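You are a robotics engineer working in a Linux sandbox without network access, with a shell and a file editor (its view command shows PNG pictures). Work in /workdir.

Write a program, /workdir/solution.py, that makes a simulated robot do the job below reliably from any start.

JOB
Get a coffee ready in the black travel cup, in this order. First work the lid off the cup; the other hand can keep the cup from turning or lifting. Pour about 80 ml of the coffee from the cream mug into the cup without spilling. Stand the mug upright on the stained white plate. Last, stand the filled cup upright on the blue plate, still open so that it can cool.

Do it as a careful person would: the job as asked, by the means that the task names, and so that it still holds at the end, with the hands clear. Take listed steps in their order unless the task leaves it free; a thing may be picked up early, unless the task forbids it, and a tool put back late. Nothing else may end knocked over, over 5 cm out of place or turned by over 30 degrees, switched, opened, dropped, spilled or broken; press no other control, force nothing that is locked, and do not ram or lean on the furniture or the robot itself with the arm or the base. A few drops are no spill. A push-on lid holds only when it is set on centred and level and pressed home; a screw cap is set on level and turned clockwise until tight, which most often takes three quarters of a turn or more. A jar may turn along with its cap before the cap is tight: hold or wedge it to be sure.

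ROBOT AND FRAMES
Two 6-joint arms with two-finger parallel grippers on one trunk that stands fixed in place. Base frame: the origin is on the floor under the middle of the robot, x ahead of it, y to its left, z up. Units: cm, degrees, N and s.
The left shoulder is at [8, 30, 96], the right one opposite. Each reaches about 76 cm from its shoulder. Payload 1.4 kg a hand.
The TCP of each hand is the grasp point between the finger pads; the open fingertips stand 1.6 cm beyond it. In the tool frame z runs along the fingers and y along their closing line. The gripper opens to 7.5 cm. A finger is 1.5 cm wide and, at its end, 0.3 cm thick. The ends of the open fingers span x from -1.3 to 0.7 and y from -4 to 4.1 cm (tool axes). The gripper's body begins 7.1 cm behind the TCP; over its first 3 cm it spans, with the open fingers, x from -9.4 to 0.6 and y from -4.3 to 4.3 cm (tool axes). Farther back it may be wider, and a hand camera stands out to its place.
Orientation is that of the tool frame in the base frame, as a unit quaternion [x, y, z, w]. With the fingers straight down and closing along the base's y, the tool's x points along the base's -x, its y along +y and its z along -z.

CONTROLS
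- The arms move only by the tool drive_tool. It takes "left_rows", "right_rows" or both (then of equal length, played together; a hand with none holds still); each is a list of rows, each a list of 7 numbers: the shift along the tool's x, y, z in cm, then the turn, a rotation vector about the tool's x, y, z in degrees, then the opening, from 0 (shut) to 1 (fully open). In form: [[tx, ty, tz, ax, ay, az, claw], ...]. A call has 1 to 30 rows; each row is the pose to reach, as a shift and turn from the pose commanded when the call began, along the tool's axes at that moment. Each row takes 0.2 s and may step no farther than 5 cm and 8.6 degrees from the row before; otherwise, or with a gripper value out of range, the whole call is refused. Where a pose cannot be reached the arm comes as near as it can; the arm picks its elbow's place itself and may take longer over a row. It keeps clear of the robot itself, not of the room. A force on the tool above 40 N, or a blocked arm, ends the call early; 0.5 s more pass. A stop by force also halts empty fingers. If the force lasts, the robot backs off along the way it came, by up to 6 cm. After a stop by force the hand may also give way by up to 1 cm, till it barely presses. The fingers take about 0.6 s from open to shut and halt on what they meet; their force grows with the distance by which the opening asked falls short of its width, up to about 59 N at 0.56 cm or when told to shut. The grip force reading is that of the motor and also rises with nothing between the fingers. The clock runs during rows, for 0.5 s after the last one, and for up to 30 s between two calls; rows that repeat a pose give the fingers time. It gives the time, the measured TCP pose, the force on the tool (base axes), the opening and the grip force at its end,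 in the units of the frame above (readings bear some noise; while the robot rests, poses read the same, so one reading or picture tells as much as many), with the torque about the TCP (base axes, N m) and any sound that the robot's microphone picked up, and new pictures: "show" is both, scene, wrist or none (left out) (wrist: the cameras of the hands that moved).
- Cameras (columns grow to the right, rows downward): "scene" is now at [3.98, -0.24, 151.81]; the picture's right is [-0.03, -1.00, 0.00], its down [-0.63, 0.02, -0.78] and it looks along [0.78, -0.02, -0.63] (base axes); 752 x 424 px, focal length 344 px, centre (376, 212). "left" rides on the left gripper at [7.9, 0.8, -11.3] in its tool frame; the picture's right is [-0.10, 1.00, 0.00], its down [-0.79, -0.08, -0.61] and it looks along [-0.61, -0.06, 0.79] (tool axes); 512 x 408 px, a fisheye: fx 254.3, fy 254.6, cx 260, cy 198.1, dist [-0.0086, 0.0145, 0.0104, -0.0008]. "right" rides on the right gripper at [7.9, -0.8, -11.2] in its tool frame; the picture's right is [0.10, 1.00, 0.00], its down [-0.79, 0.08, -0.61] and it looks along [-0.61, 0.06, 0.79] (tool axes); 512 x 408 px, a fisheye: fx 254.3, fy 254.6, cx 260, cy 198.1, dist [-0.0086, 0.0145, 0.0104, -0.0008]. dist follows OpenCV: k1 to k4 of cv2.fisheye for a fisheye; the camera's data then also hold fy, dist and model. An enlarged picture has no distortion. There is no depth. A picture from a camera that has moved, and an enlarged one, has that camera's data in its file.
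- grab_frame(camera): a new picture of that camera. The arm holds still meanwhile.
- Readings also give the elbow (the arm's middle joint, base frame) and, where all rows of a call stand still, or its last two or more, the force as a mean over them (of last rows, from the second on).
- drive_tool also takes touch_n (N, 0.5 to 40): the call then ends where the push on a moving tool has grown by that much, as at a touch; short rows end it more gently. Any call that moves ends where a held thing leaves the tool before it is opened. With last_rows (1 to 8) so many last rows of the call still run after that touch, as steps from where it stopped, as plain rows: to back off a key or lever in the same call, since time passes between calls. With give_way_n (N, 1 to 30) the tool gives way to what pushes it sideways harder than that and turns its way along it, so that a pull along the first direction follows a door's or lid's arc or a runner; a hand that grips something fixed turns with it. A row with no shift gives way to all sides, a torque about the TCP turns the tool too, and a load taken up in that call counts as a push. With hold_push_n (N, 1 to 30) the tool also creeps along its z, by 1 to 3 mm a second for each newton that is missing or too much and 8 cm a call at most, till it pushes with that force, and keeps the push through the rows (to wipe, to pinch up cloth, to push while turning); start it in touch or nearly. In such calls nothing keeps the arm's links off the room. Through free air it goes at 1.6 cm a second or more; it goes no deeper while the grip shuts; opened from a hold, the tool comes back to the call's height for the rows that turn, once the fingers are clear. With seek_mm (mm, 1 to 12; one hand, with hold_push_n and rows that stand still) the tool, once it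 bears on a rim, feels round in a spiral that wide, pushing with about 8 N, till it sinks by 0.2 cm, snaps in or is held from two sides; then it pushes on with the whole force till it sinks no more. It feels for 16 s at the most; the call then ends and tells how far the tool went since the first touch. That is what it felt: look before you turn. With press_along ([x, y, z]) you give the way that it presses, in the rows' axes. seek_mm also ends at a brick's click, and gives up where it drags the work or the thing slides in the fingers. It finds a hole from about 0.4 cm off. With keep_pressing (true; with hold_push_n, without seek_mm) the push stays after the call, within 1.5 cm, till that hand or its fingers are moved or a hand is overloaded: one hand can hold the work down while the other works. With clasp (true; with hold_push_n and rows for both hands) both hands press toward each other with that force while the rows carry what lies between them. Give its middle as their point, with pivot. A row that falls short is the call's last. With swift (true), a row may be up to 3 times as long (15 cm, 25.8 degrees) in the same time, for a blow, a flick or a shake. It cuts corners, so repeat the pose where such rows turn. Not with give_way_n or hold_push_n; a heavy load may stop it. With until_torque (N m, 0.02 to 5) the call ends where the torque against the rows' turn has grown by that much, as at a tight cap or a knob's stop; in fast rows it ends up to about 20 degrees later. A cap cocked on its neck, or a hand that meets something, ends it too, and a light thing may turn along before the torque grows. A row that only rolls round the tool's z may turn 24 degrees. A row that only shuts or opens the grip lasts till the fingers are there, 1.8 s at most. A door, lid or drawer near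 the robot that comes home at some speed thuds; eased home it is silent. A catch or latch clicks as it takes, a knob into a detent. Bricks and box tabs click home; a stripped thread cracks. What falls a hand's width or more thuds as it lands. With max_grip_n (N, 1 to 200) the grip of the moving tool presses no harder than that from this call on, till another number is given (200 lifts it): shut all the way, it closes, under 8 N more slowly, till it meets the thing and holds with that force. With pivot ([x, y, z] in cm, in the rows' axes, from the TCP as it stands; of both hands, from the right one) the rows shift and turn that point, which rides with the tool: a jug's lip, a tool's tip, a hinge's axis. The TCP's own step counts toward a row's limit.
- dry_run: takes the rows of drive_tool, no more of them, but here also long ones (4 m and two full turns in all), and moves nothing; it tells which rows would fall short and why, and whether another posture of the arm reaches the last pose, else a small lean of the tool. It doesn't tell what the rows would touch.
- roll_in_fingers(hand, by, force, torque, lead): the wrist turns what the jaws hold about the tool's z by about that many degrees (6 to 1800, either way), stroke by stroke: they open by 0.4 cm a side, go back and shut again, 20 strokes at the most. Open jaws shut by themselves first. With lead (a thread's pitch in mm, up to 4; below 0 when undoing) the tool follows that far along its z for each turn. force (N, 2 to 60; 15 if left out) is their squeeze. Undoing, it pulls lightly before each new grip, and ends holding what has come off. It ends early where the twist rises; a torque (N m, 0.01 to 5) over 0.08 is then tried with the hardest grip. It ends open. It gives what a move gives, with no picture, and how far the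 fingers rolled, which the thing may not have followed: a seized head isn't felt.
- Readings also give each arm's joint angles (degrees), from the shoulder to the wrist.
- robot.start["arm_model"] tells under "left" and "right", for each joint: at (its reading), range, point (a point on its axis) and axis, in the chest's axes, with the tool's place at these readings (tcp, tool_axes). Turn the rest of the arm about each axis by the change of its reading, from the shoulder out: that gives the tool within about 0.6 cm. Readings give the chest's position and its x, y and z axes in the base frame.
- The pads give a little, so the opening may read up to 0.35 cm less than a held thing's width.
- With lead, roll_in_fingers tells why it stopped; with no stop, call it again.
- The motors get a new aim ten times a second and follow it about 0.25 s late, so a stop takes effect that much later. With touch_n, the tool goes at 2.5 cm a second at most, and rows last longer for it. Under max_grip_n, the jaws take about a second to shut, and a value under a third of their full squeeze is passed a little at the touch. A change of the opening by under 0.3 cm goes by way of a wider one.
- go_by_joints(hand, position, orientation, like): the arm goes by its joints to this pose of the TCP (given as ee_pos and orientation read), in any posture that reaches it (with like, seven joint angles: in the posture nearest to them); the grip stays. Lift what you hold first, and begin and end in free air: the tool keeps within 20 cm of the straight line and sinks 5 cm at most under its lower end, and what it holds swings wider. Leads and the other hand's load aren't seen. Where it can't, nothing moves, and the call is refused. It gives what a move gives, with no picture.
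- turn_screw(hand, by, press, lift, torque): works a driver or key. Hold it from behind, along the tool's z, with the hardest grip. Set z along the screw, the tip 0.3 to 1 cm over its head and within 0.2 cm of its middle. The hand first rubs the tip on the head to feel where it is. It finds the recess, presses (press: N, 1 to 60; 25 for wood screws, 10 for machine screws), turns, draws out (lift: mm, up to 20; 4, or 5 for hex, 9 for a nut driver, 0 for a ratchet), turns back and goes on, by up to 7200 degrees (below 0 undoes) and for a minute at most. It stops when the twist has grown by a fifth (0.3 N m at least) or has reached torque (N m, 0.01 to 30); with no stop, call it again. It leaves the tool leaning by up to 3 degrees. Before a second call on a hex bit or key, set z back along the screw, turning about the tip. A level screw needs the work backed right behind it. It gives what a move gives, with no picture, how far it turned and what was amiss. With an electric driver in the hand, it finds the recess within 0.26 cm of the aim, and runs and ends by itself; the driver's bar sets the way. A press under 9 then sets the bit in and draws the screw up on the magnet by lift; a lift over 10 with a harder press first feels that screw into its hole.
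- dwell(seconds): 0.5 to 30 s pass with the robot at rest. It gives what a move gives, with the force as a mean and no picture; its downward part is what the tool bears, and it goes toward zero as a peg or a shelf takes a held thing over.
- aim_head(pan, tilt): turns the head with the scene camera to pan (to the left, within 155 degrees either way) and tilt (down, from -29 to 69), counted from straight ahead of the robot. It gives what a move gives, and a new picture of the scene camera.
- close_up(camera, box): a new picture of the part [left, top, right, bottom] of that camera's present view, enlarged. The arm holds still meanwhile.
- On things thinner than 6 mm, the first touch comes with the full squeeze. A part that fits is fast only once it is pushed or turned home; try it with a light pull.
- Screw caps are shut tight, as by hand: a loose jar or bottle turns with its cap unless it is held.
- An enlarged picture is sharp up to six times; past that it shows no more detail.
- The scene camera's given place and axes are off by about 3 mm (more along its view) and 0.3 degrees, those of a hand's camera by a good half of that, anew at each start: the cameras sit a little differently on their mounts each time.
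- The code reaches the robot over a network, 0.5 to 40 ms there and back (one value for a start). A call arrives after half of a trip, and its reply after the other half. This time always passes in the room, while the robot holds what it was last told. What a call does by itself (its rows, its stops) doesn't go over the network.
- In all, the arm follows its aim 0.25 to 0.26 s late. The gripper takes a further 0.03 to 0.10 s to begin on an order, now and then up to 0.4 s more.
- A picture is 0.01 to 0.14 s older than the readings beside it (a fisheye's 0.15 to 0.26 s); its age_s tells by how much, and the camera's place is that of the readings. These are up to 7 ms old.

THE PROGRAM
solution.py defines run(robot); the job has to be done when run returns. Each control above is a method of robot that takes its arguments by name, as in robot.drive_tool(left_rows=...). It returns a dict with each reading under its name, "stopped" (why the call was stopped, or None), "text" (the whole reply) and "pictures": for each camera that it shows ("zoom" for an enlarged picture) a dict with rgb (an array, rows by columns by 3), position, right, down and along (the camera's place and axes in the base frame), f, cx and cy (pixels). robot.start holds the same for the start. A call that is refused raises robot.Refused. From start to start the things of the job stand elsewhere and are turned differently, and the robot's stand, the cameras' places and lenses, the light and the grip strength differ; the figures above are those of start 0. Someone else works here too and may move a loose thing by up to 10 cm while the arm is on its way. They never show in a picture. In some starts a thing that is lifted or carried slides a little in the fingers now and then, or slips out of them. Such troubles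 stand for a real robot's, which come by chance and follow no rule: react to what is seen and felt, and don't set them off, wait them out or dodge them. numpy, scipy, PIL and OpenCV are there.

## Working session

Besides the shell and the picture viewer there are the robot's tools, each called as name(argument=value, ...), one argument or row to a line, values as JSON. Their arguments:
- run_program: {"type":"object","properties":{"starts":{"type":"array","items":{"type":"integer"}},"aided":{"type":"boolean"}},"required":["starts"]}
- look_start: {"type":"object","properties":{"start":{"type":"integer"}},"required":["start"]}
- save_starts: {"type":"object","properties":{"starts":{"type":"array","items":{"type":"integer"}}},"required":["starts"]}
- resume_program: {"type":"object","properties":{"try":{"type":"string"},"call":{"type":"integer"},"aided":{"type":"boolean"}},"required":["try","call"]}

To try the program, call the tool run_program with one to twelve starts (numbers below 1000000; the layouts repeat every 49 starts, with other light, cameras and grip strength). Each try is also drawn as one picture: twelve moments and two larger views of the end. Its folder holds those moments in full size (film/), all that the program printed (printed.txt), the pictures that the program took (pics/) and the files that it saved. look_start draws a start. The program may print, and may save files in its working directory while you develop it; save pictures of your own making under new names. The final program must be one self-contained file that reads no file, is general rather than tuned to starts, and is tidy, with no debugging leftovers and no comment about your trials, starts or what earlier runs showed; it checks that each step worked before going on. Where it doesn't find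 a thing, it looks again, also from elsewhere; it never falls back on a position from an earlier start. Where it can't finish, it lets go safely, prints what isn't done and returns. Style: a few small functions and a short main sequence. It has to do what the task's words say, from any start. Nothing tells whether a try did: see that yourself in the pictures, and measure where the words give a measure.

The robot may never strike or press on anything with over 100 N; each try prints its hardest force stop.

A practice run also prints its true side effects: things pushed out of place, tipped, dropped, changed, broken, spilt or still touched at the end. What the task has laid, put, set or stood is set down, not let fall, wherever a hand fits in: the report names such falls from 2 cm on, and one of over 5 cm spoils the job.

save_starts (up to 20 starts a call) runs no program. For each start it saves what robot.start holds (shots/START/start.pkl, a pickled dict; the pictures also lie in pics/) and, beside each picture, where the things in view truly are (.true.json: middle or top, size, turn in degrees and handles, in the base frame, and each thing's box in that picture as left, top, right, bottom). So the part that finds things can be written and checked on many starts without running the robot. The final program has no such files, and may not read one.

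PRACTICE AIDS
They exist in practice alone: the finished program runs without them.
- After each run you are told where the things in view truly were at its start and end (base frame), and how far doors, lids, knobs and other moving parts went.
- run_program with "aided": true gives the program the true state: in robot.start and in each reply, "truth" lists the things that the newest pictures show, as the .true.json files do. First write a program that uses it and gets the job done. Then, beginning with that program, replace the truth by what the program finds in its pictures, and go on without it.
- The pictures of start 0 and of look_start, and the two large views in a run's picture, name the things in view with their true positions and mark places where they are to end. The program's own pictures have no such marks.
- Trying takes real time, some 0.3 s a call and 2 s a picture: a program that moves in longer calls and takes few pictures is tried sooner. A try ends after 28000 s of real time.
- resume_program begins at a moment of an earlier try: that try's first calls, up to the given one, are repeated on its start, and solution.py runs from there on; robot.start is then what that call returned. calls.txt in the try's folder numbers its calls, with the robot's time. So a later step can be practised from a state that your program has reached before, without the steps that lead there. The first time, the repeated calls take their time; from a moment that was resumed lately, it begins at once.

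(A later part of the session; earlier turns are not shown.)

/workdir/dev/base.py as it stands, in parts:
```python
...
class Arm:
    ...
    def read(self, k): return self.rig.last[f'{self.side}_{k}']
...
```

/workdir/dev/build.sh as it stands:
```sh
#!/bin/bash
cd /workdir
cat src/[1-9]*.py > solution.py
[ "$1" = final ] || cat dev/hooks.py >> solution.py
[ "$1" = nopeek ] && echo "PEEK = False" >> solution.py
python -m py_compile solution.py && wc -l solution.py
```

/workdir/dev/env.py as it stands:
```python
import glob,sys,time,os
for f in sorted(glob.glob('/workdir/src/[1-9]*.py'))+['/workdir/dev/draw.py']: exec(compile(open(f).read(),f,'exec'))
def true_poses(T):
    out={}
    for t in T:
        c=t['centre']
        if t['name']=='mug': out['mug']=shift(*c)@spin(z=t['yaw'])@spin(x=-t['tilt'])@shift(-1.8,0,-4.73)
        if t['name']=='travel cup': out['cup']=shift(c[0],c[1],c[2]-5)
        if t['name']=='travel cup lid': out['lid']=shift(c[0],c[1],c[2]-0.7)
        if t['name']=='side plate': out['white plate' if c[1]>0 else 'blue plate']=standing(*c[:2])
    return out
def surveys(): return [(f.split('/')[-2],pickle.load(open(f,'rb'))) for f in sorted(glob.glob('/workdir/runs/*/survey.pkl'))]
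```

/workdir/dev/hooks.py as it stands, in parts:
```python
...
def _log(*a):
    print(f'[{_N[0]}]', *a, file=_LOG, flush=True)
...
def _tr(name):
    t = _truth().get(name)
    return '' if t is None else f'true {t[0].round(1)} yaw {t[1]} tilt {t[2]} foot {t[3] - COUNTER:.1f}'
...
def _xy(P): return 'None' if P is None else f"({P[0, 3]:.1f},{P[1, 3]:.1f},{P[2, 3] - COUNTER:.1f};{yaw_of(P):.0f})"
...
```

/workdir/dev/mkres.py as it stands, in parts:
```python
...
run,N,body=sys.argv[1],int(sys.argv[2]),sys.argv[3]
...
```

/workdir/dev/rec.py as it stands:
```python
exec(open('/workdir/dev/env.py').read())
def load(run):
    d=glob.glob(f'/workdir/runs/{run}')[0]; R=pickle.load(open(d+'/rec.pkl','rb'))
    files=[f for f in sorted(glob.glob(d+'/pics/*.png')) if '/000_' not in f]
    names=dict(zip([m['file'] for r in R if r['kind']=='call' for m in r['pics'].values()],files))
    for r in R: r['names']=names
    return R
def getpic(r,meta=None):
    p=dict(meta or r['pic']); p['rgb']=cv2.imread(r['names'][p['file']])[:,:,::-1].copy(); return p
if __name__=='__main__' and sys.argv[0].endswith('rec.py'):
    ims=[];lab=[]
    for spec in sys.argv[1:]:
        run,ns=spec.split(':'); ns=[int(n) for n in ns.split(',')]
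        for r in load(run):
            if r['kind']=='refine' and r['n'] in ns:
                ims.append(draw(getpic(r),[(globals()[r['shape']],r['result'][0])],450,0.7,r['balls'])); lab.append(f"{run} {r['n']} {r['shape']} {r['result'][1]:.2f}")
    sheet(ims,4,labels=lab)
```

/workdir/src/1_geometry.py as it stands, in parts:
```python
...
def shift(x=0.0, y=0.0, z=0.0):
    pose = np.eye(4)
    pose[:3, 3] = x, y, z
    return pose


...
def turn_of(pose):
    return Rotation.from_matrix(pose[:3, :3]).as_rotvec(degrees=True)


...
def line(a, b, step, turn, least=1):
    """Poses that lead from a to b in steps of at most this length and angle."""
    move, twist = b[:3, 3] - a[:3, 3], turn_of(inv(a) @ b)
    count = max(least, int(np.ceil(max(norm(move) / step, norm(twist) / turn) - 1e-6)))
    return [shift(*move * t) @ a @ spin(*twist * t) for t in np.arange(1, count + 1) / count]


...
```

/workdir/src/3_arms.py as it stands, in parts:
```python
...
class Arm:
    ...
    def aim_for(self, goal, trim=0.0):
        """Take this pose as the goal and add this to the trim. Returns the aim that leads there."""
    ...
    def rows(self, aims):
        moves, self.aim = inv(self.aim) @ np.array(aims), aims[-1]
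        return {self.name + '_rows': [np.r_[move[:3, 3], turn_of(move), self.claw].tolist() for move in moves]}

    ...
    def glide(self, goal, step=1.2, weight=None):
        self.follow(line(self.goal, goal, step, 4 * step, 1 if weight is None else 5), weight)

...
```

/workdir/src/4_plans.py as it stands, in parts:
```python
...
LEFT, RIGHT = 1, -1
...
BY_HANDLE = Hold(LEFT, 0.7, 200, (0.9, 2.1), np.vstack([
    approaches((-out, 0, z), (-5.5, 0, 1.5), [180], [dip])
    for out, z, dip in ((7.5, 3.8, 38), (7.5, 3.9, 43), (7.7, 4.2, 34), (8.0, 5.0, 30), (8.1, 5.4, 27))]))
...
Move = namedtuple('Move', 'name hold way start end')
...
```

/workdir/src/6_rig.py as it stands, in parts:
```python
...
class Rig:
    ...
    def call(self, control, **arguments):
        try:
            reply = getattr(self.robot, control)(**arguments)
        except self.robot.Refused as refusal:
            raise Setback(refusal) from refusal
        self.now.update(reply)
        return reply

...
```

```bash
cd /workdir && tail -n +33 runs/023_start16/log.txt | grep -v note | sed 's/stopped in.*one//' | cut -c1-70; grep -n "pause\|\* 8\|\] \* " /tmp/src_020/7_steps.py | head; cat > /tmp/x.py <<'E'
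import pickle,sys,numpy as np
np.set_printoptions(precision=1,suppress=True)
for run,ns in (('020_start16',(112,113,115,116,118,119,166,167,169)),('025_start16',(114,117,190,193,196,199))):
    R=[r for r in pickle.load(open(f'/workdir/runs/{run}/rec.pkl','rb')) if r['kind']=='call']
    for a,b in zip(R,R[1:]):
        if b['n'] in ns: print(run,b['n'],round(b['t']-a['t'],1),(b['arms']['left']['aim']-a['arms']['left']['aim'])[:3,3],(b['arms']['left']['pose']-a['arms']['left']['pose'])[:3,3])
E
python3 /tmp/x.py
```

```text
[24] ok fwd8 lag 10.1 19.0 q [ 0.4  4.3  1.8 13.  -0.5 -1.8]
[25] ok back lag 9.5 17.3 q [ 0.   3.1  3.2 11.1 -0.1 -0.7]
[26] ok fwd20 lag 9.9 19.2 q [ 0.1  4.2  1.4 13.8 -0.6 -1.9]
[27] ok back lag 9.5 17.7 q [-0.2  3.   3.  11.7  0.2 -0.8]
[28] STOP fwd0 3  before lag 9.5 17.7 q [-0.2  3.   3.  11.7  0.2 -0.8
[29] ok still lag 5.3 10.1 q [ 0.   1.7  1.7  6.8 -0.5 -0.3]
[30] ok slowup lag 6.6 11.4 q [-0.1  2.1  3.4  6.  -0.4 -0.2]
[31] ok up lag 6.4 11.4 q [ 0.1  2.   3.3  6.  -0.7 -0.1]
[31] == 56 -9 6 115
[32] ok to lag 8.3 12.8 q [-0.6  2.2  4.   6.6  1.   0.7]
[33] ok back lag 8.3 12.7 q [-0.6  2.2  4.1  6.5  1.   0.7]
[34] STOP fwd8 11  before lag 8.3 12.7 q [-0.6  2.2  4.1  6.5  1.   0.
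[35] ok back lag 8.4 13.0 q [-0.1  2.5  3.8  6.8  0.7  0.1]
[36] STOP fwd20 23  before lag 8.4 13.0 q [-0.1  2.5  3.8  6.8  0.7  0
[37] STOP back 8  before lag 6.4 11.0 q [ 0.   2.   1.7  7.2  0.2 -0.3
[38] STOP fwd0 10  before lag 6.3 10.9 q [ 0.   2.   1.7  7.1  0.3 -0.
[39] ok still lag 6.5 11.2 q [ 0.   2.1  1.8  7.2  0.1 -0.3]
[40] ok slowup lag 7.1 11.5 q [-0.1  2.1  3.   6.4  0.2 -0.4]
[41] ok up lag 7.2 11.6 q [ 0.1  2.   3.4  6.1  0.  -0.3]
[41] == 52 -9 0 95
[42] ok to lag 6.4 11.4 q [-0.2  2.   1.7  7.4  1.7 -0.2]
[43] ok back lag 6.4 11.4 q [-0.1  2.   1.7  7.4  1.6 -0.2]
[44] ok fwd8 lag 8.6 14.2 q [ 0.1  3.9  1.7  8.   1.3 -0.8]
[45] ok back lag 6.4 10.3 q [-0.4  1.5  3.2  5.5  1.9  0. ]
[46] STOP fwd20 23  before lag 6.4 10.3 q [-0.4  1.5  3.2  5.5  1.9  0
[47] ok back lag 7.1 11.6 q [-0.3  2.3  2.7  6.5  2.4  0.1]
[48] ok fwd0 lag 8.2 13.5 q [ 0.   3.6  1.6  7.8  1.4 -0.6]
[49] ok still lag 8.2 13.5 q [-0.   3.6  1.6  7.8  1.5 -0.6]
[50] STOP slowup 20  before lag 8.2 13.5 q [-0.   3.6  1.6  7.8  1.5 -
[51] ok up lag 7.2 11.6 q [ 0.   2.5  2.9  6.   1.5 -0.2]
[51] == 32 -9 6 95
[52] ok to lag 5.9 11.8 q [ 0.3  3.4  0.1  8.   0.5 -0.6]
[53] ok back lag 6.0 11.8 q [ 0.3  3.4  0.2  8.   0.5 -0.6]
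[54] STOP fwd8 11  before lag 6.0 11.8 q [ 0.3  3.4  0.2  8.   0.5 -0.
[55] ok back lag 7.8 14.4 q [-0.5  2.3  2.9  9.2  1.3  0.2]
[56] STOP fwd20 23  before lag 7.8 14.4 q [-0.5  2.3  2.9  9.2  1.3  0
[57] ok back lag 9.0 16.4 q [ 0.   2.8  3.3 10.4  0.9  0.5]
[58] ok fwd0 lag 9.3 18.3 q [ 0.2  3.8  1.6 12.8  0.5 -0.6]
[59] ok still lag 9.4 18.3 q [ 0.2  3.7  1.6 12.8  0.5 -0.6]
[60] ok slowup lag 9.4 17.4 q [ 0.1  3.3  2.9 11.   0.6 -0.5]
[61] ok up lag 8.9 16.7 q [ 0.2  3.2  2.4 11.   0.5 -0.5]
[61] == 44 3 5 95
[62] ok to lag 8.3 15.6 q [-0.8  2.8  2.  12.8  5.   4.4]
[63] ok back lag 8.3 15.6 q [-0.8  2.8  2.  12.9  5.   4.4]
[64] ok fwd8 lag 8.6 16.4 q [-0.3  3.4  1.1 14.3  3.6  4.6]
[65] ok back lag 8.0 14.5 q [-0.7  2.4  2.4 12.2  4.5  4.9]
[66] ok fwd20 lag 8.6 16.2 q [-0.   3.2  1.6 14.   3.   4.7]
[67] ok back lag 7.9 14.7 q [-0.5  2.3  2.1 12.9  4.4  5.1]
[68] ok fwd0 lag 8.6 16.7 q [-0.1  3.7  0.8 14.4  3.3  4.2]
[69] ok still lag 8.6 16.7 q [-0.1  3.7  0.9 14.3  3.3  4.2]
[70] ok slowup lag 8.9 16.2 q [-0.3  3.4  2.2 12.8  3.5  4.2]
[71] ok up lag 8.0 14.9 q [-0.7  3.2  1.4 12.6  3.7  4.3]
[71] END real 988 sim 373.0
154:    arm.follow(line(arm.goal, target @ arm.grasp, 0.6, 2.4) + [target @ arm.grasp] * 8)
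020_start16 112 1.2 [-0.9 -1.2  0.2] [-0.6 -1.4 -1.1]
020_start16 113 2.8 [-1.6 -0.   0.4] [-1.5 -0.1  0. ]
020_start16 115 1.0 [0.5 0.1 1. ] [0.2 0.2 0.5]
020_start16 116 2.7 [-0.8  0.1  0.3] [-0.2 -0.2  0.6]
020_start16 118 1.0 [ 0.  -0.1  0.8] [-0.1 -0.   0.6]
020_start16 119 3.2 [-0.9  0.   0.2] [-1.6  0.7 -3.1]
020_start16 166 1.6 [-0.5 -1.3  1.9] [ 0.  -1.6  1.3]
020_start16 167 2.7 [-1.8 -0.1  0.4] [-1.7 -0.3 -0.3]
020_start16 169 1.5 [0.3 0.4 1.1] [-0.8  1.  -3.1]
025_start16 114 5.3 [ 6.6 -3.8  2.2] [ 7.2 -3.9  1.9]
025_start16 117 2.8 [ 0.2 -0.8  2.9] [-0.7 -0.2 -1.7]
025_start16 190 5.4 [ 7.6 -3.8  2.9] [ 8.  -3.8  2.2]
025_start16 193 2.3 [ 1.  -0.7  2.5] [ 1.5 -0.9  2.2]
025_start16 196 1.6 [-0.   0.2  0.6] [0.3 0.  0.6]
025_start16 199 1.2 [ 0.2 -0.1 -0.1] [ 0.  -0.2 -0. ]
```

```bash
cd /workdir && python3 - <<'E'
import pickle,numpy as np
R=[r for r in pickle.load(open('/workdir/runs/025_start16/rec.pkl','rb')) if r['kind']=='call']
g=[r for r in R if r['n']==117][0]['arms']['left']['goal']
open('/tmp/body.py','w').write(f'''
def _body(rig):
    arm = rig.arms[LEFT]; arm.push = np.array([0,1,1,1,0,0]); A, B = arm.goal, np.array({g.tolist()})
    def go(goal, same, slack, tag):
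        aims = [arm.aim]
        for g in line(arm.goal, goal, 0.7, 2.8): aims += line(aims[-1], arm.aim_for(g), 4.8, 8.5)
        aims += [aims[-1]] * same
        top = aims[-1]
        if slack:
            arm.push = np.array([0, 1, 1, 1, 0, 0]); aims += [arm.aim_for(arm.goal)] * slack
        r = rig.call('drive_tool', **arm.rows(aims[1:]))
        _log(tag, same, slack, len(aims) - 1, r['stopped'], 't', r['t'], 'lag', (arm.aim - arm.pose)[:3, 3], 'top', (top - arm.pose)[:3, 3], turn_of(inv(arm.aim) @ arm.pose))
        if r['stopped']: _log(r['text'])
        return r['stopped']
    for same, slack in (1, 4), (1, 3), (1, 2), (1, 1), (0, 0), (3, 0):
        if go(B, same, slack, 'fwd') or go(A, 1, 1, 'back'): return
''')
E
python3 dev/mkres.py 025_start16 116 /tmp/body.py nopeek
```

```text
1310 solution.py
```

resume_program(
  try="025_start16",
  call=116,
  aided=true,
)

```text
start 16: the program ran to its end; ended at 227 s after 11 calls; force stops 0; side effects: used mug tipped; used mug is still touched; picture: runs/026_start16/film.png
truly, at the start (base frame, cm): travel cup middle [52.7, -15.4, 96.4], turned 31.0 degrees; mug middle [46.7, 3.4, 96.1], turned 174.0 degrees; side plate middle [46.2, 30.9, 92.4], turned 162.0 degrees; side plate middle [57.2, -34.4, 92.4], turned 11.0 degrees; travel cup lid middle [52.7, -15.4, 101.0], turned 31.0 degrees; coffee drawer middle [57.6, -43.5, 75.9], slid to 0.0 (shut 0.0, open 38.0)
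truly, at the end (base frame, cm): travel cup middle [40.3, -8.7, 96.4], turned 25.0 degrees; mug middle [50.4, -4.4, 99.7], turned 101.0 degrees; side plate middle [46.2, 30.9, 92.4], turned 162.0 degrees; side plate middle [57.2, -34.4, 92.4], turned 11.0 degrees; travel cup lid middle [41.3, 12.5, 92.1], turned 36.0 degrees; utensil drawer middle [57.6, 21.5, 75.9], slid to 0.0 (shut 0.0, open 38.0); coffee pod middle [66.5, 30.5, 93.6], turned -90.0 degrees; cereal bowl middle [79.0, 19.0, 94.8], turned -90.0 degrees; coffee pod middle [74.0, 30.5, 93.6], turned -50.0 degrees; sponge middle [88.0, 6.0, 93.0]; can lid middle [73.0, 39.0, 102.4], turned -90.0 degrees
truly, parts that move: coffee drawer slides from 0 (shut) to 380 (open) mm: 0 at the start, 0 to 0 on the way, 0 at the end; utensil drawer slides from 0 (shut) to 380 (open) mm: 0 at the start, 0 to 0 on the way, 0 at the end
```

```bash
cd /workdir; cut -c1-200 runs/026_start16/log.txt
```

```text
[1] fwd 1 4 11 None t 205.4 lag [ 0.53 -0.73  4.23] top [ 0.22 -0.68  6.16] [ 6.18  4.   -4.16]
[2] back 1 1 8 None t 207.5 lag [ 0.8  -0.76  3.37] top [ 1.09 -0.8   4.43] [ 4.73  4.3  -3.81]
[3] fwd 1 3 10 None t 210.0 lag [ 0.57 -0.72  4.11] top [ 0.26 -0.67  6.04] [ 5.85  3.92 -3.57]
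[4] back 1 1 8 None t 212.1 lag [ 0.72 -0.79  3.27] top [ 1.01 -0.83  4.33] [ 4.67  4.37 -3.74]
[5] fwd 1 2 9 None t 214.4 lag [ 0.39 -0.7   4.16] top [ 0.08 -0.65  6.09] [ 6.26  4.04 -4.16]
[6] back 1 1 8 None t 216.5 lag [ 0.81 -0.76  3.29] top [ 1.1  -0.8   4.35] [ 4.6   4.31 -3.73]
[7] fwd 1 1 8 None t 218.7 lag [ 0.53 -0.74  3.93] top [ 0.22 -0.69  5.86] [ 5.78  3.87 -3.91]
[8] back 1 1 8 None t 220.8 lag [ 0.71 -0.83  3.51] top [ 1.   -0.87  4.57] [ 4.91  4.35 -3.9 ]
[9] fwd 0 0 6 None t 222.5 lag [ 0.11 -0.53  5.55] top [ 0.11 -0.53  5.55] [ 8.24  4.64 -5.43]
[10] back 1 1 8 None t 224.6 lag [ 0.7  -0.72  3.36] top [ 0.99 -0.76  4.42] [ 4.78  4.22 -3.87]
[11] note ['stopped in row 9 (left hand): the arm was blocked; the commanded pose is now the measured one']
[11] fwd 3 0 9 stopped in row 9 (left hand): the arm was blocked; the commanded pose is now the measured one t 227.4 lag [ 1.05 -1.48  9.64] top [ 1.05 -1.48  9.64] [14.59  8.2  -9.47]
[11] t: 227.4
left_ee_pos: [48.53, 0.57, 103.07]
left_orientation: [0.701, 0.465, -0.028, 0.54]
left_force: [0.7, 0.6, -1.5]
left_mean force: [3.74, -1.66, -3.46]
left_moment: [0.21, -0.03, -0.07]
left_gripper_width: 1.37
left_grasp_force: 60.4
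left_joint angles: [30.6, 10.0, 0.0, 108.1, -0.5, 63.8, -66.3]
left_elbow: [11.89, 26.67, 122.08]
right_ee_pos: [23.96, -48.06, 108.55]
right_orientation: [0.373, 0.903, -0.082, 0.198]
right_force: [0.8, 0.3, -0.1]
right_mean force: [0.68, -0.31, 0.72]
right_moment: [0.01, -0.02, 0.02]
right_gripper_width: 7.48
right_grasp_force: 0.2
right_joint angles: [-45.2, -12.1, 0.0, 91.5, 75.9, 89.9, -0.2]
right_elbow: [3.57, -27.65, 121.67]
left joints allow a turn about the tool's z of: [50.0, -180.0]
chest position: [0.01, 0.01, 96.01]
chest axes: [[1.0, 0.0, -0.0001], [0.0, 1.0, 0.0], [0.0001, 0.0, 1.0]]
head pan, tilt: [0.0, 46.0]
stops so far: 1
stopped in row 9 (left hand): the arm was blocked; the commanded pose is now the measured one
[11] END real 146 sim 227.4
```

```bash
cd /workdir && cat > /tmp/x.py <<'E'
import pickle,sys,re,numpy as np
np.set_printoptions(precision=1,suppress=True)
for run in ('020_start16','023_start16','026_start16'):
    R=[r for r in pickle.load(open(f'/workdir/runs/{run}/rec.pkl','rb')) if r['kind']=='call']
    stops={int(m) for m in re.findall(r'\[(\d+)\] note.*blocked',open(f'/workdir/runs/{run}/log.txt').read())}
    ok,bl=[],[]
    for a,b in zip(R,R[1:]):
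        f=b['now'].get('left_mean force')
        if b['control']=='drive_tool' and b['arms']['left']['weight']>3 and f and f!=a['now'].get('left_mean force'):
            (bl if b['n'] in stops else ok).append(f"{b['n']}:{np.linalg.norm(f):.1f}{np.array(f)}")
    print(run,'\n ok',*ok,'\n BL',*bl)
E
python3 /tmp/x.py
```

```text
020_start16 
 ok 110:1.7[ 0.8 -0.2 -1.5] 113:6.0[ 4.5 -2.6 -2.9] 116:6.4[ 5.  -2.1 -3.3] 164:2.9[-0.9  0.8 -2.6] 167:5.6[ 4.4 -2.3 -2.6] 
 BL 119:6.4[ 5.  -2.6 -3. ]
023_start16 
 ok 3:6.6[ 0.7 -0.2 -6.6] 13:4.8[ 3.9 -2.3 -1.6] 19:5.0[ 4.1 -2.2 -1.6] 23:2.0[ 0.3  0.3 -2. ] 24:5.8[ 4.2 -3.5 -1.9] 26:5.5[ 3.9 -3.3 -1.9] 29:1.2[-0.1  0.3 -1.1] 33:9.2[-5.5  2.9 -6.7] 39:1.8[ 0.7 -0.2 -1.7] 43:2.6[-0.7 -0.2 -2.5] 44:8.1[ 6.9 -2.7 -3.3] 49:7.4[ 6.1 -2.4 -3.3] 53:4.6[ 3.4 -2.2 -2.2] 59:4.1[ 3. -2. -2.] 63:7.7[-4.  -0.2 -6.6] 64:5.8[ 5.5 -0.2 -1.8] 66:5.0[ 4.3 -0.6 -2.5] 69:5.0[ 4.1 -0.3 -2.9] 
 BL 4:5.8[ 4.8 -2.8 -1.4] 6:5.8[ 4.9 -2.6 -1.9] 9:5.4[ 4.2 -2.8 -2.1] 14:5.4[ 4.5 -2.7 -1.4] 16:5.5[ 4.4 -2.6 -1.9] 34:8.0[ 6.7 -3.7 -2.3] 36:7.5[ 6.2 -3.6 -2.1] 46:7.9[ 6.5 -2.6 -3.6] 54:4.4[ 3.3 -2.6 -1.5] 56:4.7[ 3.6 -2.4 -1.6]
026_start16 
 ok 3:2.6[-0.2  0.4 -2.6] 
 BL 11:5.4[ 3.7 -1.7 -3.5]
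```

```bash
cd /workdir
cat > /tmp/body.py <<'E'
def _body(rig):
    arm = rig.arms[LEFT]; arm.push = np.array([0,1,1,1,0,0])
    arm.move = Move('mug', BY_HANDLE, None, None, None)
    try:
        arm.glide(shift(1, -13, 0.7) @ arm.goal, 1.4)
    except Setback as s:
        _log(s)
    for k in range(2):
        rig.call('grab_frame', camera='left'); _log('w', arm.width, 't', rig.now['t'], 'read', _xy(arm.pose @ inv(arm.grasp)), _tr('mug'))
        rig.call('dwell', seconds=0.5)
E
python3 dev/mkres.py 025_start14 166 /tmp/body.py nopeek
```

```text
1310 solution.py
```

resume_program(
  try="025_start14",
  call=166,
  aided=true,
)

```text
start 14: the program ran to its end; ended at 290 s after 6 calls; force stops 0; side effects: used mug is still touched; picture: runs/027_start14/film.png
truly, at the start (base frame, cm): travel cup middle [60.1, -8.9, 96.4], turned 143.0 degrees; mug middle [73.3, 7.8, 96.1], turned 159.0 degrees; side plate middle [62.0, 30.9, 92.4], turned -65.0 degrees; side plate middle [65.2, -37.1, 92.4], turned 68.0 degrees; travel cup lid middle [60.1, -8.9, 101.0], turned 143.0 degrees; utensil drawer middle [72.6, 26.5, 75.9], slid to 0.0 (shut 0.0, open 38.0); coffee drawer middle [72.6, -38.5, 75.9], slid to 0.0 (shut 0.0, open 38.0); coffee pod middle [81.5, 35.5, 93.6], turned -90.0 degrees
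truly, at the end (base frame, cm): travel cup middle [56.7, -11.3, 96.4], turned 141.0 degrees; mug middle [65.6, -4.5, 98.1], turned 155.0 degrees; side plate middle [62.0, 30.9, 92.4], turned -65.0 degrees; side plate middle [65.2, -37.1, 92.4], turned 68.0 degrees; travel cup lid middle [57.5, 3.3, 92.1], turned -160.0 degrees; utensil drawer middle [72.6, 26.5, 75.9], slid to 0.0 (shut 0.0, open 38.0); cereal bowl middle [94.0, 24.0, 94.8], turned -90.0 degrees; coffee pod middle [81.5, 35.5, 93.6], turned -90.0 degrees; sponge middle [103.0, 11.0, 93.0]
truly, parts that move: utensil drawer slides from 0 (shut) to 380 (open) mm: 0 at the start, 0 to 0 on the way, 0 at the end; coffee drawer slides from 0 (shut) to 380 (open) mm: 0 at the start, 0 to 0 on the way, 0 at the end
```

```bash
cd /workdir; cut -c1-200 runs/027_start14/log.txt; ls runs/027_start14/film runs/027_start14/pics
```

```text
[3] w 1.36 t 287.9 read (70.0,-5.3,9.0;155) true [67.2 -5.3 93.4] yaw 155.0 tilt 32 foot -0.5
[5] w 1.36 t 288.9 read (70.0,-5.3,9.0;155) true [67.2 -5.3 93.4] yaw 155.0 tilt 32 foot -0.5
[6] END real 37 sim 290.0
runs/027_start14/film:
00_0s.png
01_23s.png
02_45s.png
03_61s.png
04_80s.png
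05_108s.png
06_121s.png
07_148s.png
08_176s.png
09_208s.png
10_247s.png
11_290s.png

runs/027_start14/pics:
198_left.json
198_left.png
201_left.json
201_left.png
203_left.json
203_left.png
```

```bash
cd /workdir && python3 - <<'E'
from PIL import Image
a=Image.open('runs/027_start14/pics/201_left.png'); b=Image.open('runs/027_start14/film/11_290s.png'); c=Image.open('runs/027_start14/pics/198_left.png')
print(b.size)
W,H=b.size
b=b.crop((int(W*.38),int(H*.2),int(W*.66),int(H*.62))); b=b.resize((int(b.width*408/b.height),408))
m=Image.new('RGB',(1024+b.width,408)); m.paste(c,(0,0)); m.paste(a,(512,0)); m.paste(b,(1024,0)); m.save('pics/m.png')
E
tail -8 runs/027_start14/calls.txt
```

```text
(640, 400)
165 280.4 s dwell
166 280.4 s grab_frame
167 287.0 s drive_tool
168 287.9 s drive_tool
169 287.9 s grab_frame
170 288.9 s dwell
171 288.9 s grab_frame
172 290.0 s dwell
```

View /workdir/pics/m.png

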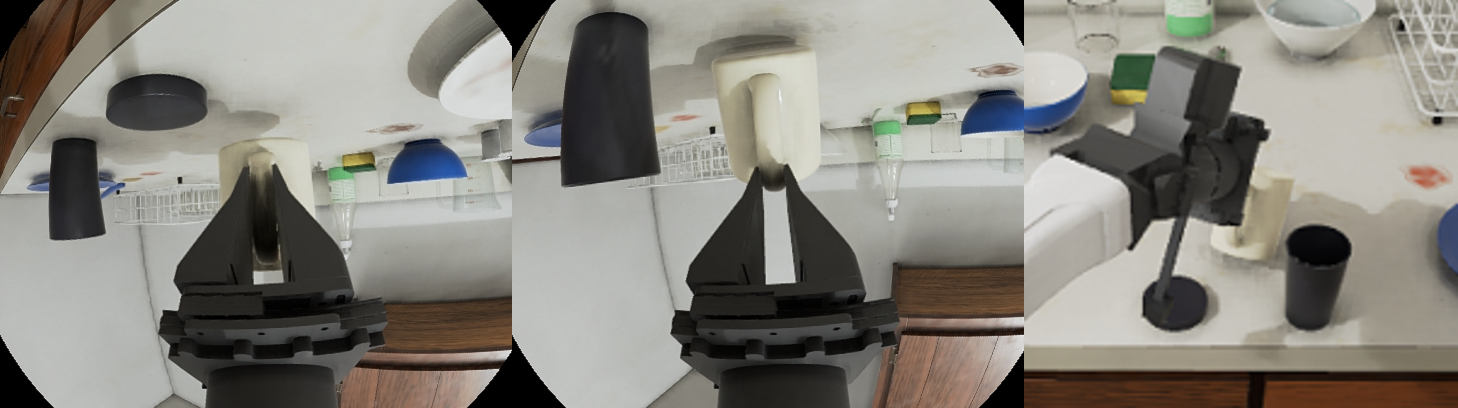

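```bash
cd /workdir
for n in mug cup "white plate" "blue plate" lid; do echo "$n:"; grep -h "match $n" runs/01[7-9]*/log.txt runs/02*/log.txt | python3 -c "
import sys,re
ok=[];no=[]
for l in sys.stdin:
    m=re.search(r'\) \[([^\]]*)\]',l)
    if m: (no if ' NO ' in l else ok).append(max(map(float,m[1].split(','))))
print(' ok',sorted(ok)[:14],len(ok),' no',sorted(no))"; done; grep -h "SETBACK" runs/020*/log.txt | cut -c1-140; cat dev/p2.py
```

```text
mug:
 ok [0.56, 0.56, 0.57, 0.57, 0.57, 0.58, 0.58, 0.59, 0.59, 0.59, 0.59, 0.59, 0.6, 0.6] 117  no [0.13, 0.14, 0.14, 0.17, 0.18, 0.2, 0.46, 0.51]
cup:
 ok [0.6, 0.7, 0.71, 0.71, 0.71, 0.72, 0.72, 0.72, 0.72, 0.75, 0.79, 0.8, 0.8, 0.81] 91  no [0.02, 0.02, 0.02, 0.02, 0.02, 0.02, 0.02, 0.03, 0.03, 0.03, 0.03, 0.03, 0.03, 0.03, 0.03, 0.03, 0.03, 0.03, 0.03, 0.03, 0.03, 0.03, 0.03, 0.03, 0.03, 0.03, 0.03, 0.03, 0.03, 0.03, 0.03, 0.03, 0.03, 0.03, 0.03, 0.04, 0.04, 0.04, 0.04, 0.04, 0.04, 0.04, 0.04, 0.04, 0.04, 0.04, 0.04, 0.04, 0.05, 0.05, 0.05, 0.05, 0.05, 0.05, 0.05, 0.05, 0.05, 0.05, 0.05, 0.05, 0.14, 0.15, 0.15, 0.15, 0.15, 0.16, 0.16, 0.16, 0.16, 0.16, 0.16, 0.16, 0.16, 0.16, 0.16, 0.16, 0.17, 0.17, 0.17, 0.17, 0.17, 0.17, 0.17, 0.17, 0.17, 0.17, 0.18, 0.18, 0.18, 0.18, 0.18, 0.18, 0.18, 0.18, 0.18, 0.18, 0.18, 0.19, 0.19, 0.19, 0.19, 0.19, 0.19, 0.19, 0.2, 0.23, 0.23, 0.23, 0.23, 0.23, 0.24, 0.24, 0.24, 0.24, 0.24, 0.24, 0.24, 0.24, 0.27, 0.29, 0.3, 0.3, 0.3, 0.3, 0.3, 0.31, 0.31, 0.31, 0.31, 0.31, 0.31, 0.32, 0.32, 0.32, 0.32, 0.32, 0.32, 0.32, 0.32, 0.33, 0.33, 0.33, 0.33, 0.79, 0.79, 0.79, 0.8, 0.8, 0.8, 0.81, 0.82, 0.83, 0.83, 0.84, 0.97, 0.97, 0.97, 0.98, 0.98, 0.98, 0.98, 0.98, 0.99, 0.99, 0.99]
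white plate:
 ok [0.75, 0.76, 0.77, 0.77, 0.78, 0.78, 0.83, 0.85, 0.85, 0.85, 0.86, 0.86, 0.86, 0.87] 117  no [0.08]
blue plate:
 ok [0.91, 0.92, 0.93, 0.93, 0.93, 0.93, 0.93, 0.93, 0.93, 0.93, 0.93, 0.93, 0.94, 0.95] 117  no []
lid:
 ok [0.84, 0.85, 0.89, 0.89, 0.9, 0.9, 0.9, 0.92, 0.92, 0.92, 0.93, 0.93, 0.93, 0.93] 45  no [0.0, 0.09]
[82] SETBACK in sight the cup is not where the hand expects it shares [0.86, 0.07]
[112] SETBACK in confirm the cup is no longer where it was shares [0.79, 0.71]
[53] SETBACK in carry the mug has slipped out of the fingers shares [0.73, 0.85]
[55] SETBACK in release stopped in row 2 (left hand): the held thing left the tool; the commanded pose is now the measured one shares [0.73,
[112] SETBACK in confirm the mug is no longer where it was shares [0.7, 0.35]
[141] SETBACK in sight the cup is not where the hand expects it shares [0.68, 0.38]
[283] SETBACK in carry stopped in row 4 (right hand): the held thing left the tool; the commanded pose is now the measured one shares [0.98,
[302] SETBACK in survey the cup is not in sight shares [0.24, 0.2]
[313] SETBACK in survey the cup is not in sight shares [0.23, 0.23]
[324] SETBACK in survey the cup is not in sight shares [0.24, 0.15]
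[335] SETBACK in survey the cup is not in sight shares [0.24, 0.18]
[346] SETBACK in survey the cup is not in sight shares [0.24, 0.23]
[357] SETBACK in survey the cup is not in sight shares [0.23, 0.15]
[368] SETBACK in survey the cup is not in sight shares [0.24, 0.21]
[379] SETBACK in survey the cup is not in sight shares [0.23, 0.23]
[390] SETBACK in survey the cup is not in sight shares [0.23, 0.15]
[401] SETBACK in survey the cup is not in sight shares [0.24, 0.23]
[412] SETBACK in survey the cup is not in sight shares [0.27, 0.15]
[149] SETBACK in gauge the coffee in the mug cannot be made out shares [0.86, 0.85]
[191] SETBACK in confirm the white plate is no longer where it was shares [0.4, 0.1]
[200] SETBACK in survey the cup is not in sight shares [0.15, 0.17]
[215] SETBACK in survey the cup is not in sight shares [0.13, 0.16]
[230] SETBACK in survey the cup is not in sight shares [0.12, 0.15]
[245] SETBACK in survey the cup is not in sight shares [0.13, 0.16]
[260] SETBACK in survey the cup is not in sight shares [0.1, 0.18]
[275] SETBACK in survey the cup is not in sight shares [0.12, 0.16]
[290] SETBACK in survey the cup is not in sight shares [0.14, 0.16]
[305] SETBACK in survey the cup is not in sight shares [0.14, 0.17]
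[320] SETBACK in survey the cup is not in sight shares [0.11, 0.16]
[335] SETBACK in survey the cup is not in sight shares [0.12, 0.16]
[350] SETBACK in survey the cup is not in sight shares [0.13, 0.17]
[365] SETBACK in survey the cup is not in sight shares [0.12, 0.17]
[380] SETBACK in survey the cup is not in sight shares [0.13, 0.17]
[395] SETBACK in survey the cup is not in sight shares [0.14, 0.15]
[410] SETBACK in survey the cup is not in sight shares [0.13, 0.15]
exec(open('/workdir/dev/env.py').read())
sys.path.insert(0,'/workdir/dev'); from layouts import layout
def room_of(i):
    l=layout(i)
    return Room(l['edge'],{'cup':standing(*l['cup']),'mug':standing(*l['mug']),'white plate':standing(*l['white']),'blue plate':standing(*l['blue'])})
def hd(P): return f"h{yaw_of(P@spin(y=-90)):.0f}/d{tilt_of(P)-90:.0f}"
def xy(P): return f"({P[0,3]:.0f},{P[1,3]:.0f},{yaw_of(P):.0f})"
nr=np.random.default_rng(1)
def noisy(m): return shift(*nr.normal(0,0.6,2))@m.end@spin(z=nr.normal(0,8) if m.hold.ways is BY_RIM.ways else 0)
def sim(R):
    out=[]
    try:
        for shut in (True,False):
            for k in range(5):
                m=preparation(R,shut)
                if not m: break
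                out.append(f"{m.name}{'RL'[m.hold.side>0] if m.hold.ways is BY_RIM.ways else ''}{xy(m.start)}>{xy(m.end)}{hd(m.way[2])}"); R=R.having(**{m.name:R.resting(m.name,noisy(m))})
            else: raise Setback('loop')
            if shut:
                e=opening_ease(R,R.poses['cup'][None])[0]; a,b=np.unravel_index(e.argmax(),e.shape)
                if e.max()<=0: raise Setback('open')
                g=shift(z=-8.9)@BY_LID.ways[b,2]; L=lid_place(R,g)
                out.append(f"open{e.max():.1f} {hd(BY_WAIST.ways[a,2])} {hd(g)} lid{xy(L@g)}t{tilt_of(L):.0f}"); R=R.having(lid=R.resting('lid',shift(*nr.normal(0,1,2))@L))
        if not R.grasps('mug',BY_HANDLE): raise Setback('handle')
        e,m=max(R.grasps('mug',BY_HANDLE),key=lambda g:g[0]); pe=pouring_ease(R,R.poses['cup'][None],inv(m.start)@m.way[2])[0]; out.append(f'handle{e:.1f} {hd(m.way[2])} pour{pe.max():.1f}@{POUR_YAWS[pe.argmax()]}')
        if pe.max()<=0: raise Setback('pour')
        g=inv(m.start)@m.way[2]; T=shift(z=1)@tipped(R.poses['cup'],POUR_YAWS[pe.argmax()],0)
        if R.route(LEFT,'mug',g,HOVER@m.start,T) is None: raise Setback('route')
        m2=R.without('white plate').best_end([(1,m)],turned(shift(z=PLATE_WELL)@R.poses['white plate'],AROUND))
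        if not m2 or R.route(LEFT,'mug',g,T,HOVER@m2.end) is None: out.append('REGRASP')
        for n,p,h in (('mug','white plate',BY_HANDLE),('cup','blue plate',BY_TOP)):
            m=R.without(p).transfer(n,[h],turned(shift(z=PLATE_WELL)@R.poses[p],AROUND))
            if not m: raise Setback('plate '+n)
            R=R.having(**{n:m.end}); out.append(hd(m.end@inv(m.start)@m.way[2]))
    except Setback as s: return False,out+['FAIL '+str(s)]
    return True,out
if len(sys.argv)==1:
    for i in range(20):
        t=time.time(); ok,out=sim(room_of(i)); print(i,*out,round(time.time()-t,1))
else:
    rng=np.random.default_rng(int(sys.argv[1])); N=int(sys.argv[2]); bad=0
    for k in range(N):
        for _ in range(10000):
            U=rng.uniform; e=rng.choice([31.8,36.8,46.8,51.8],p=[.15,.4,.25,.2]); dy=rng.choice([21.5,26.5,31.5,31.5,36.5])
            R=Room(e,{'cup':standing(e+U(3.7,28.4),dy+U(-40,-23)),'mug':standing(e+U(4,27),dy+U(-29,-12),U(-180,180)),'white plate':standing(e+U(9,16),dy+U(0,13)),'blue plate':standing(e+U(8,24),dy+U(-66,-49))})
            if norm(apply(R.poses['mug'],[7.2,0,0])[:2]-[8,30])>66 or any(norm(R.poses[n][:2,3]-[8,-30])>66 for n in ('cup','blue plate')): continue
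            n=rng.choice(list(R.poses)); a=U(0,6.3); d=U(0,float(sys.argv[3]))
            R.poses[n]=shift(d*np.cos(a),d*np.sin(a))@R.poses[n]
            if R.poses[n][0,3]>R.edge+THINGS[n].posts[0][1]*0.8 and all(apart(q,p)>THINGS[n].posts[0][1]+THINGS[o].posts[0][1]+5 for o,p in R.poses.items() for n,q in R.poses.items() if o!=n): break
        ok,out=sim(R); bad+=not ok
        if not ok: print(k%20,R.edge,*[o[0]+xy(p) for o,p in R.poses.items()],*out)
    print('bad',bad,'of',N)
```

```bash
cd /workdir && cat dev/rec.py dev/env.py | cut -c1-220; python3 dev/rec.py 025_start14:11,145 025_start0:153 2>&1 | tail -5
```

```text
exec(open('/workdir/dev/env.py').read())
def load(run):
    d=glob.glob(f'/workdir/runs/{run}')[0]; R=pickle.load(open(d+'/rec.pkl','rb'))
    files=[f for f in sorted(glob.glob(d+'/pics/*.png')) if '/000_' not in f]
    names=dict(zip([m['file'] for r in R if r['kind']=='call' for m in r['pics'].values()],files))
    for r in R: r['names']=names
    return R
def getpic(r,meta=None):
    p=dict(meta or r['pic']); p['rgb']=cv2.imread(r['names'][p['file']])[:,:,::-1].copy(); return p
if __name__=='__main__' and sys.argv[0].endswith('rec.py'):
    ims=[];lab=[]
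    for spec in sys.argv[1:]:
        run,ns=spec.split(':'); ns=[int(n) for n in ns.split(',')]
        for r in load(run):
            if r['kind']=='refine' and r['n'] in ns:
                ims.append(draw(getpic(r),[(globals()[r['shape']],r['result'][0])],450,0.7,r['balls'])); lab.append(f"{run} {r['n']} {r['shape']} {r['result'][1]:.2f}")
    sheet(ims,4,labels=lab)
import glob,sys,time,os
for f in sorted(glob.glob('/workdir/src/[1-9]*.py'))+['/workdir/dev/draw.py']: exec(compile(open(f).read(),f,'exec'))
def true_poses(T):
    out={}
    for t in T:
        c=t['centre']
        if t['name']=='mug': out['mug']=shift(*c)@spin(z=t['yaw'])@spin(x=-t['tilt'])@shift(-1.8,0,-4.73)
        if t['name']=='travel cup': out['cup']=shift(c[0],c[1],c[2]-5)
        if t['name']=='travel cup lid': out['lid']=shift(c[0],c[1],c[2]-0.7)
        if t['name']=='side plate': out['white plate' if c[1]>0 else 'blue plate']=standing(*c[:2])
    return out
def surveys(): return [(f.split('/')[-2],pickle.load(open(f,'rb'))) for f in sorted(glob.glob('/workdir/runs/*/survey.pkl'))]
```

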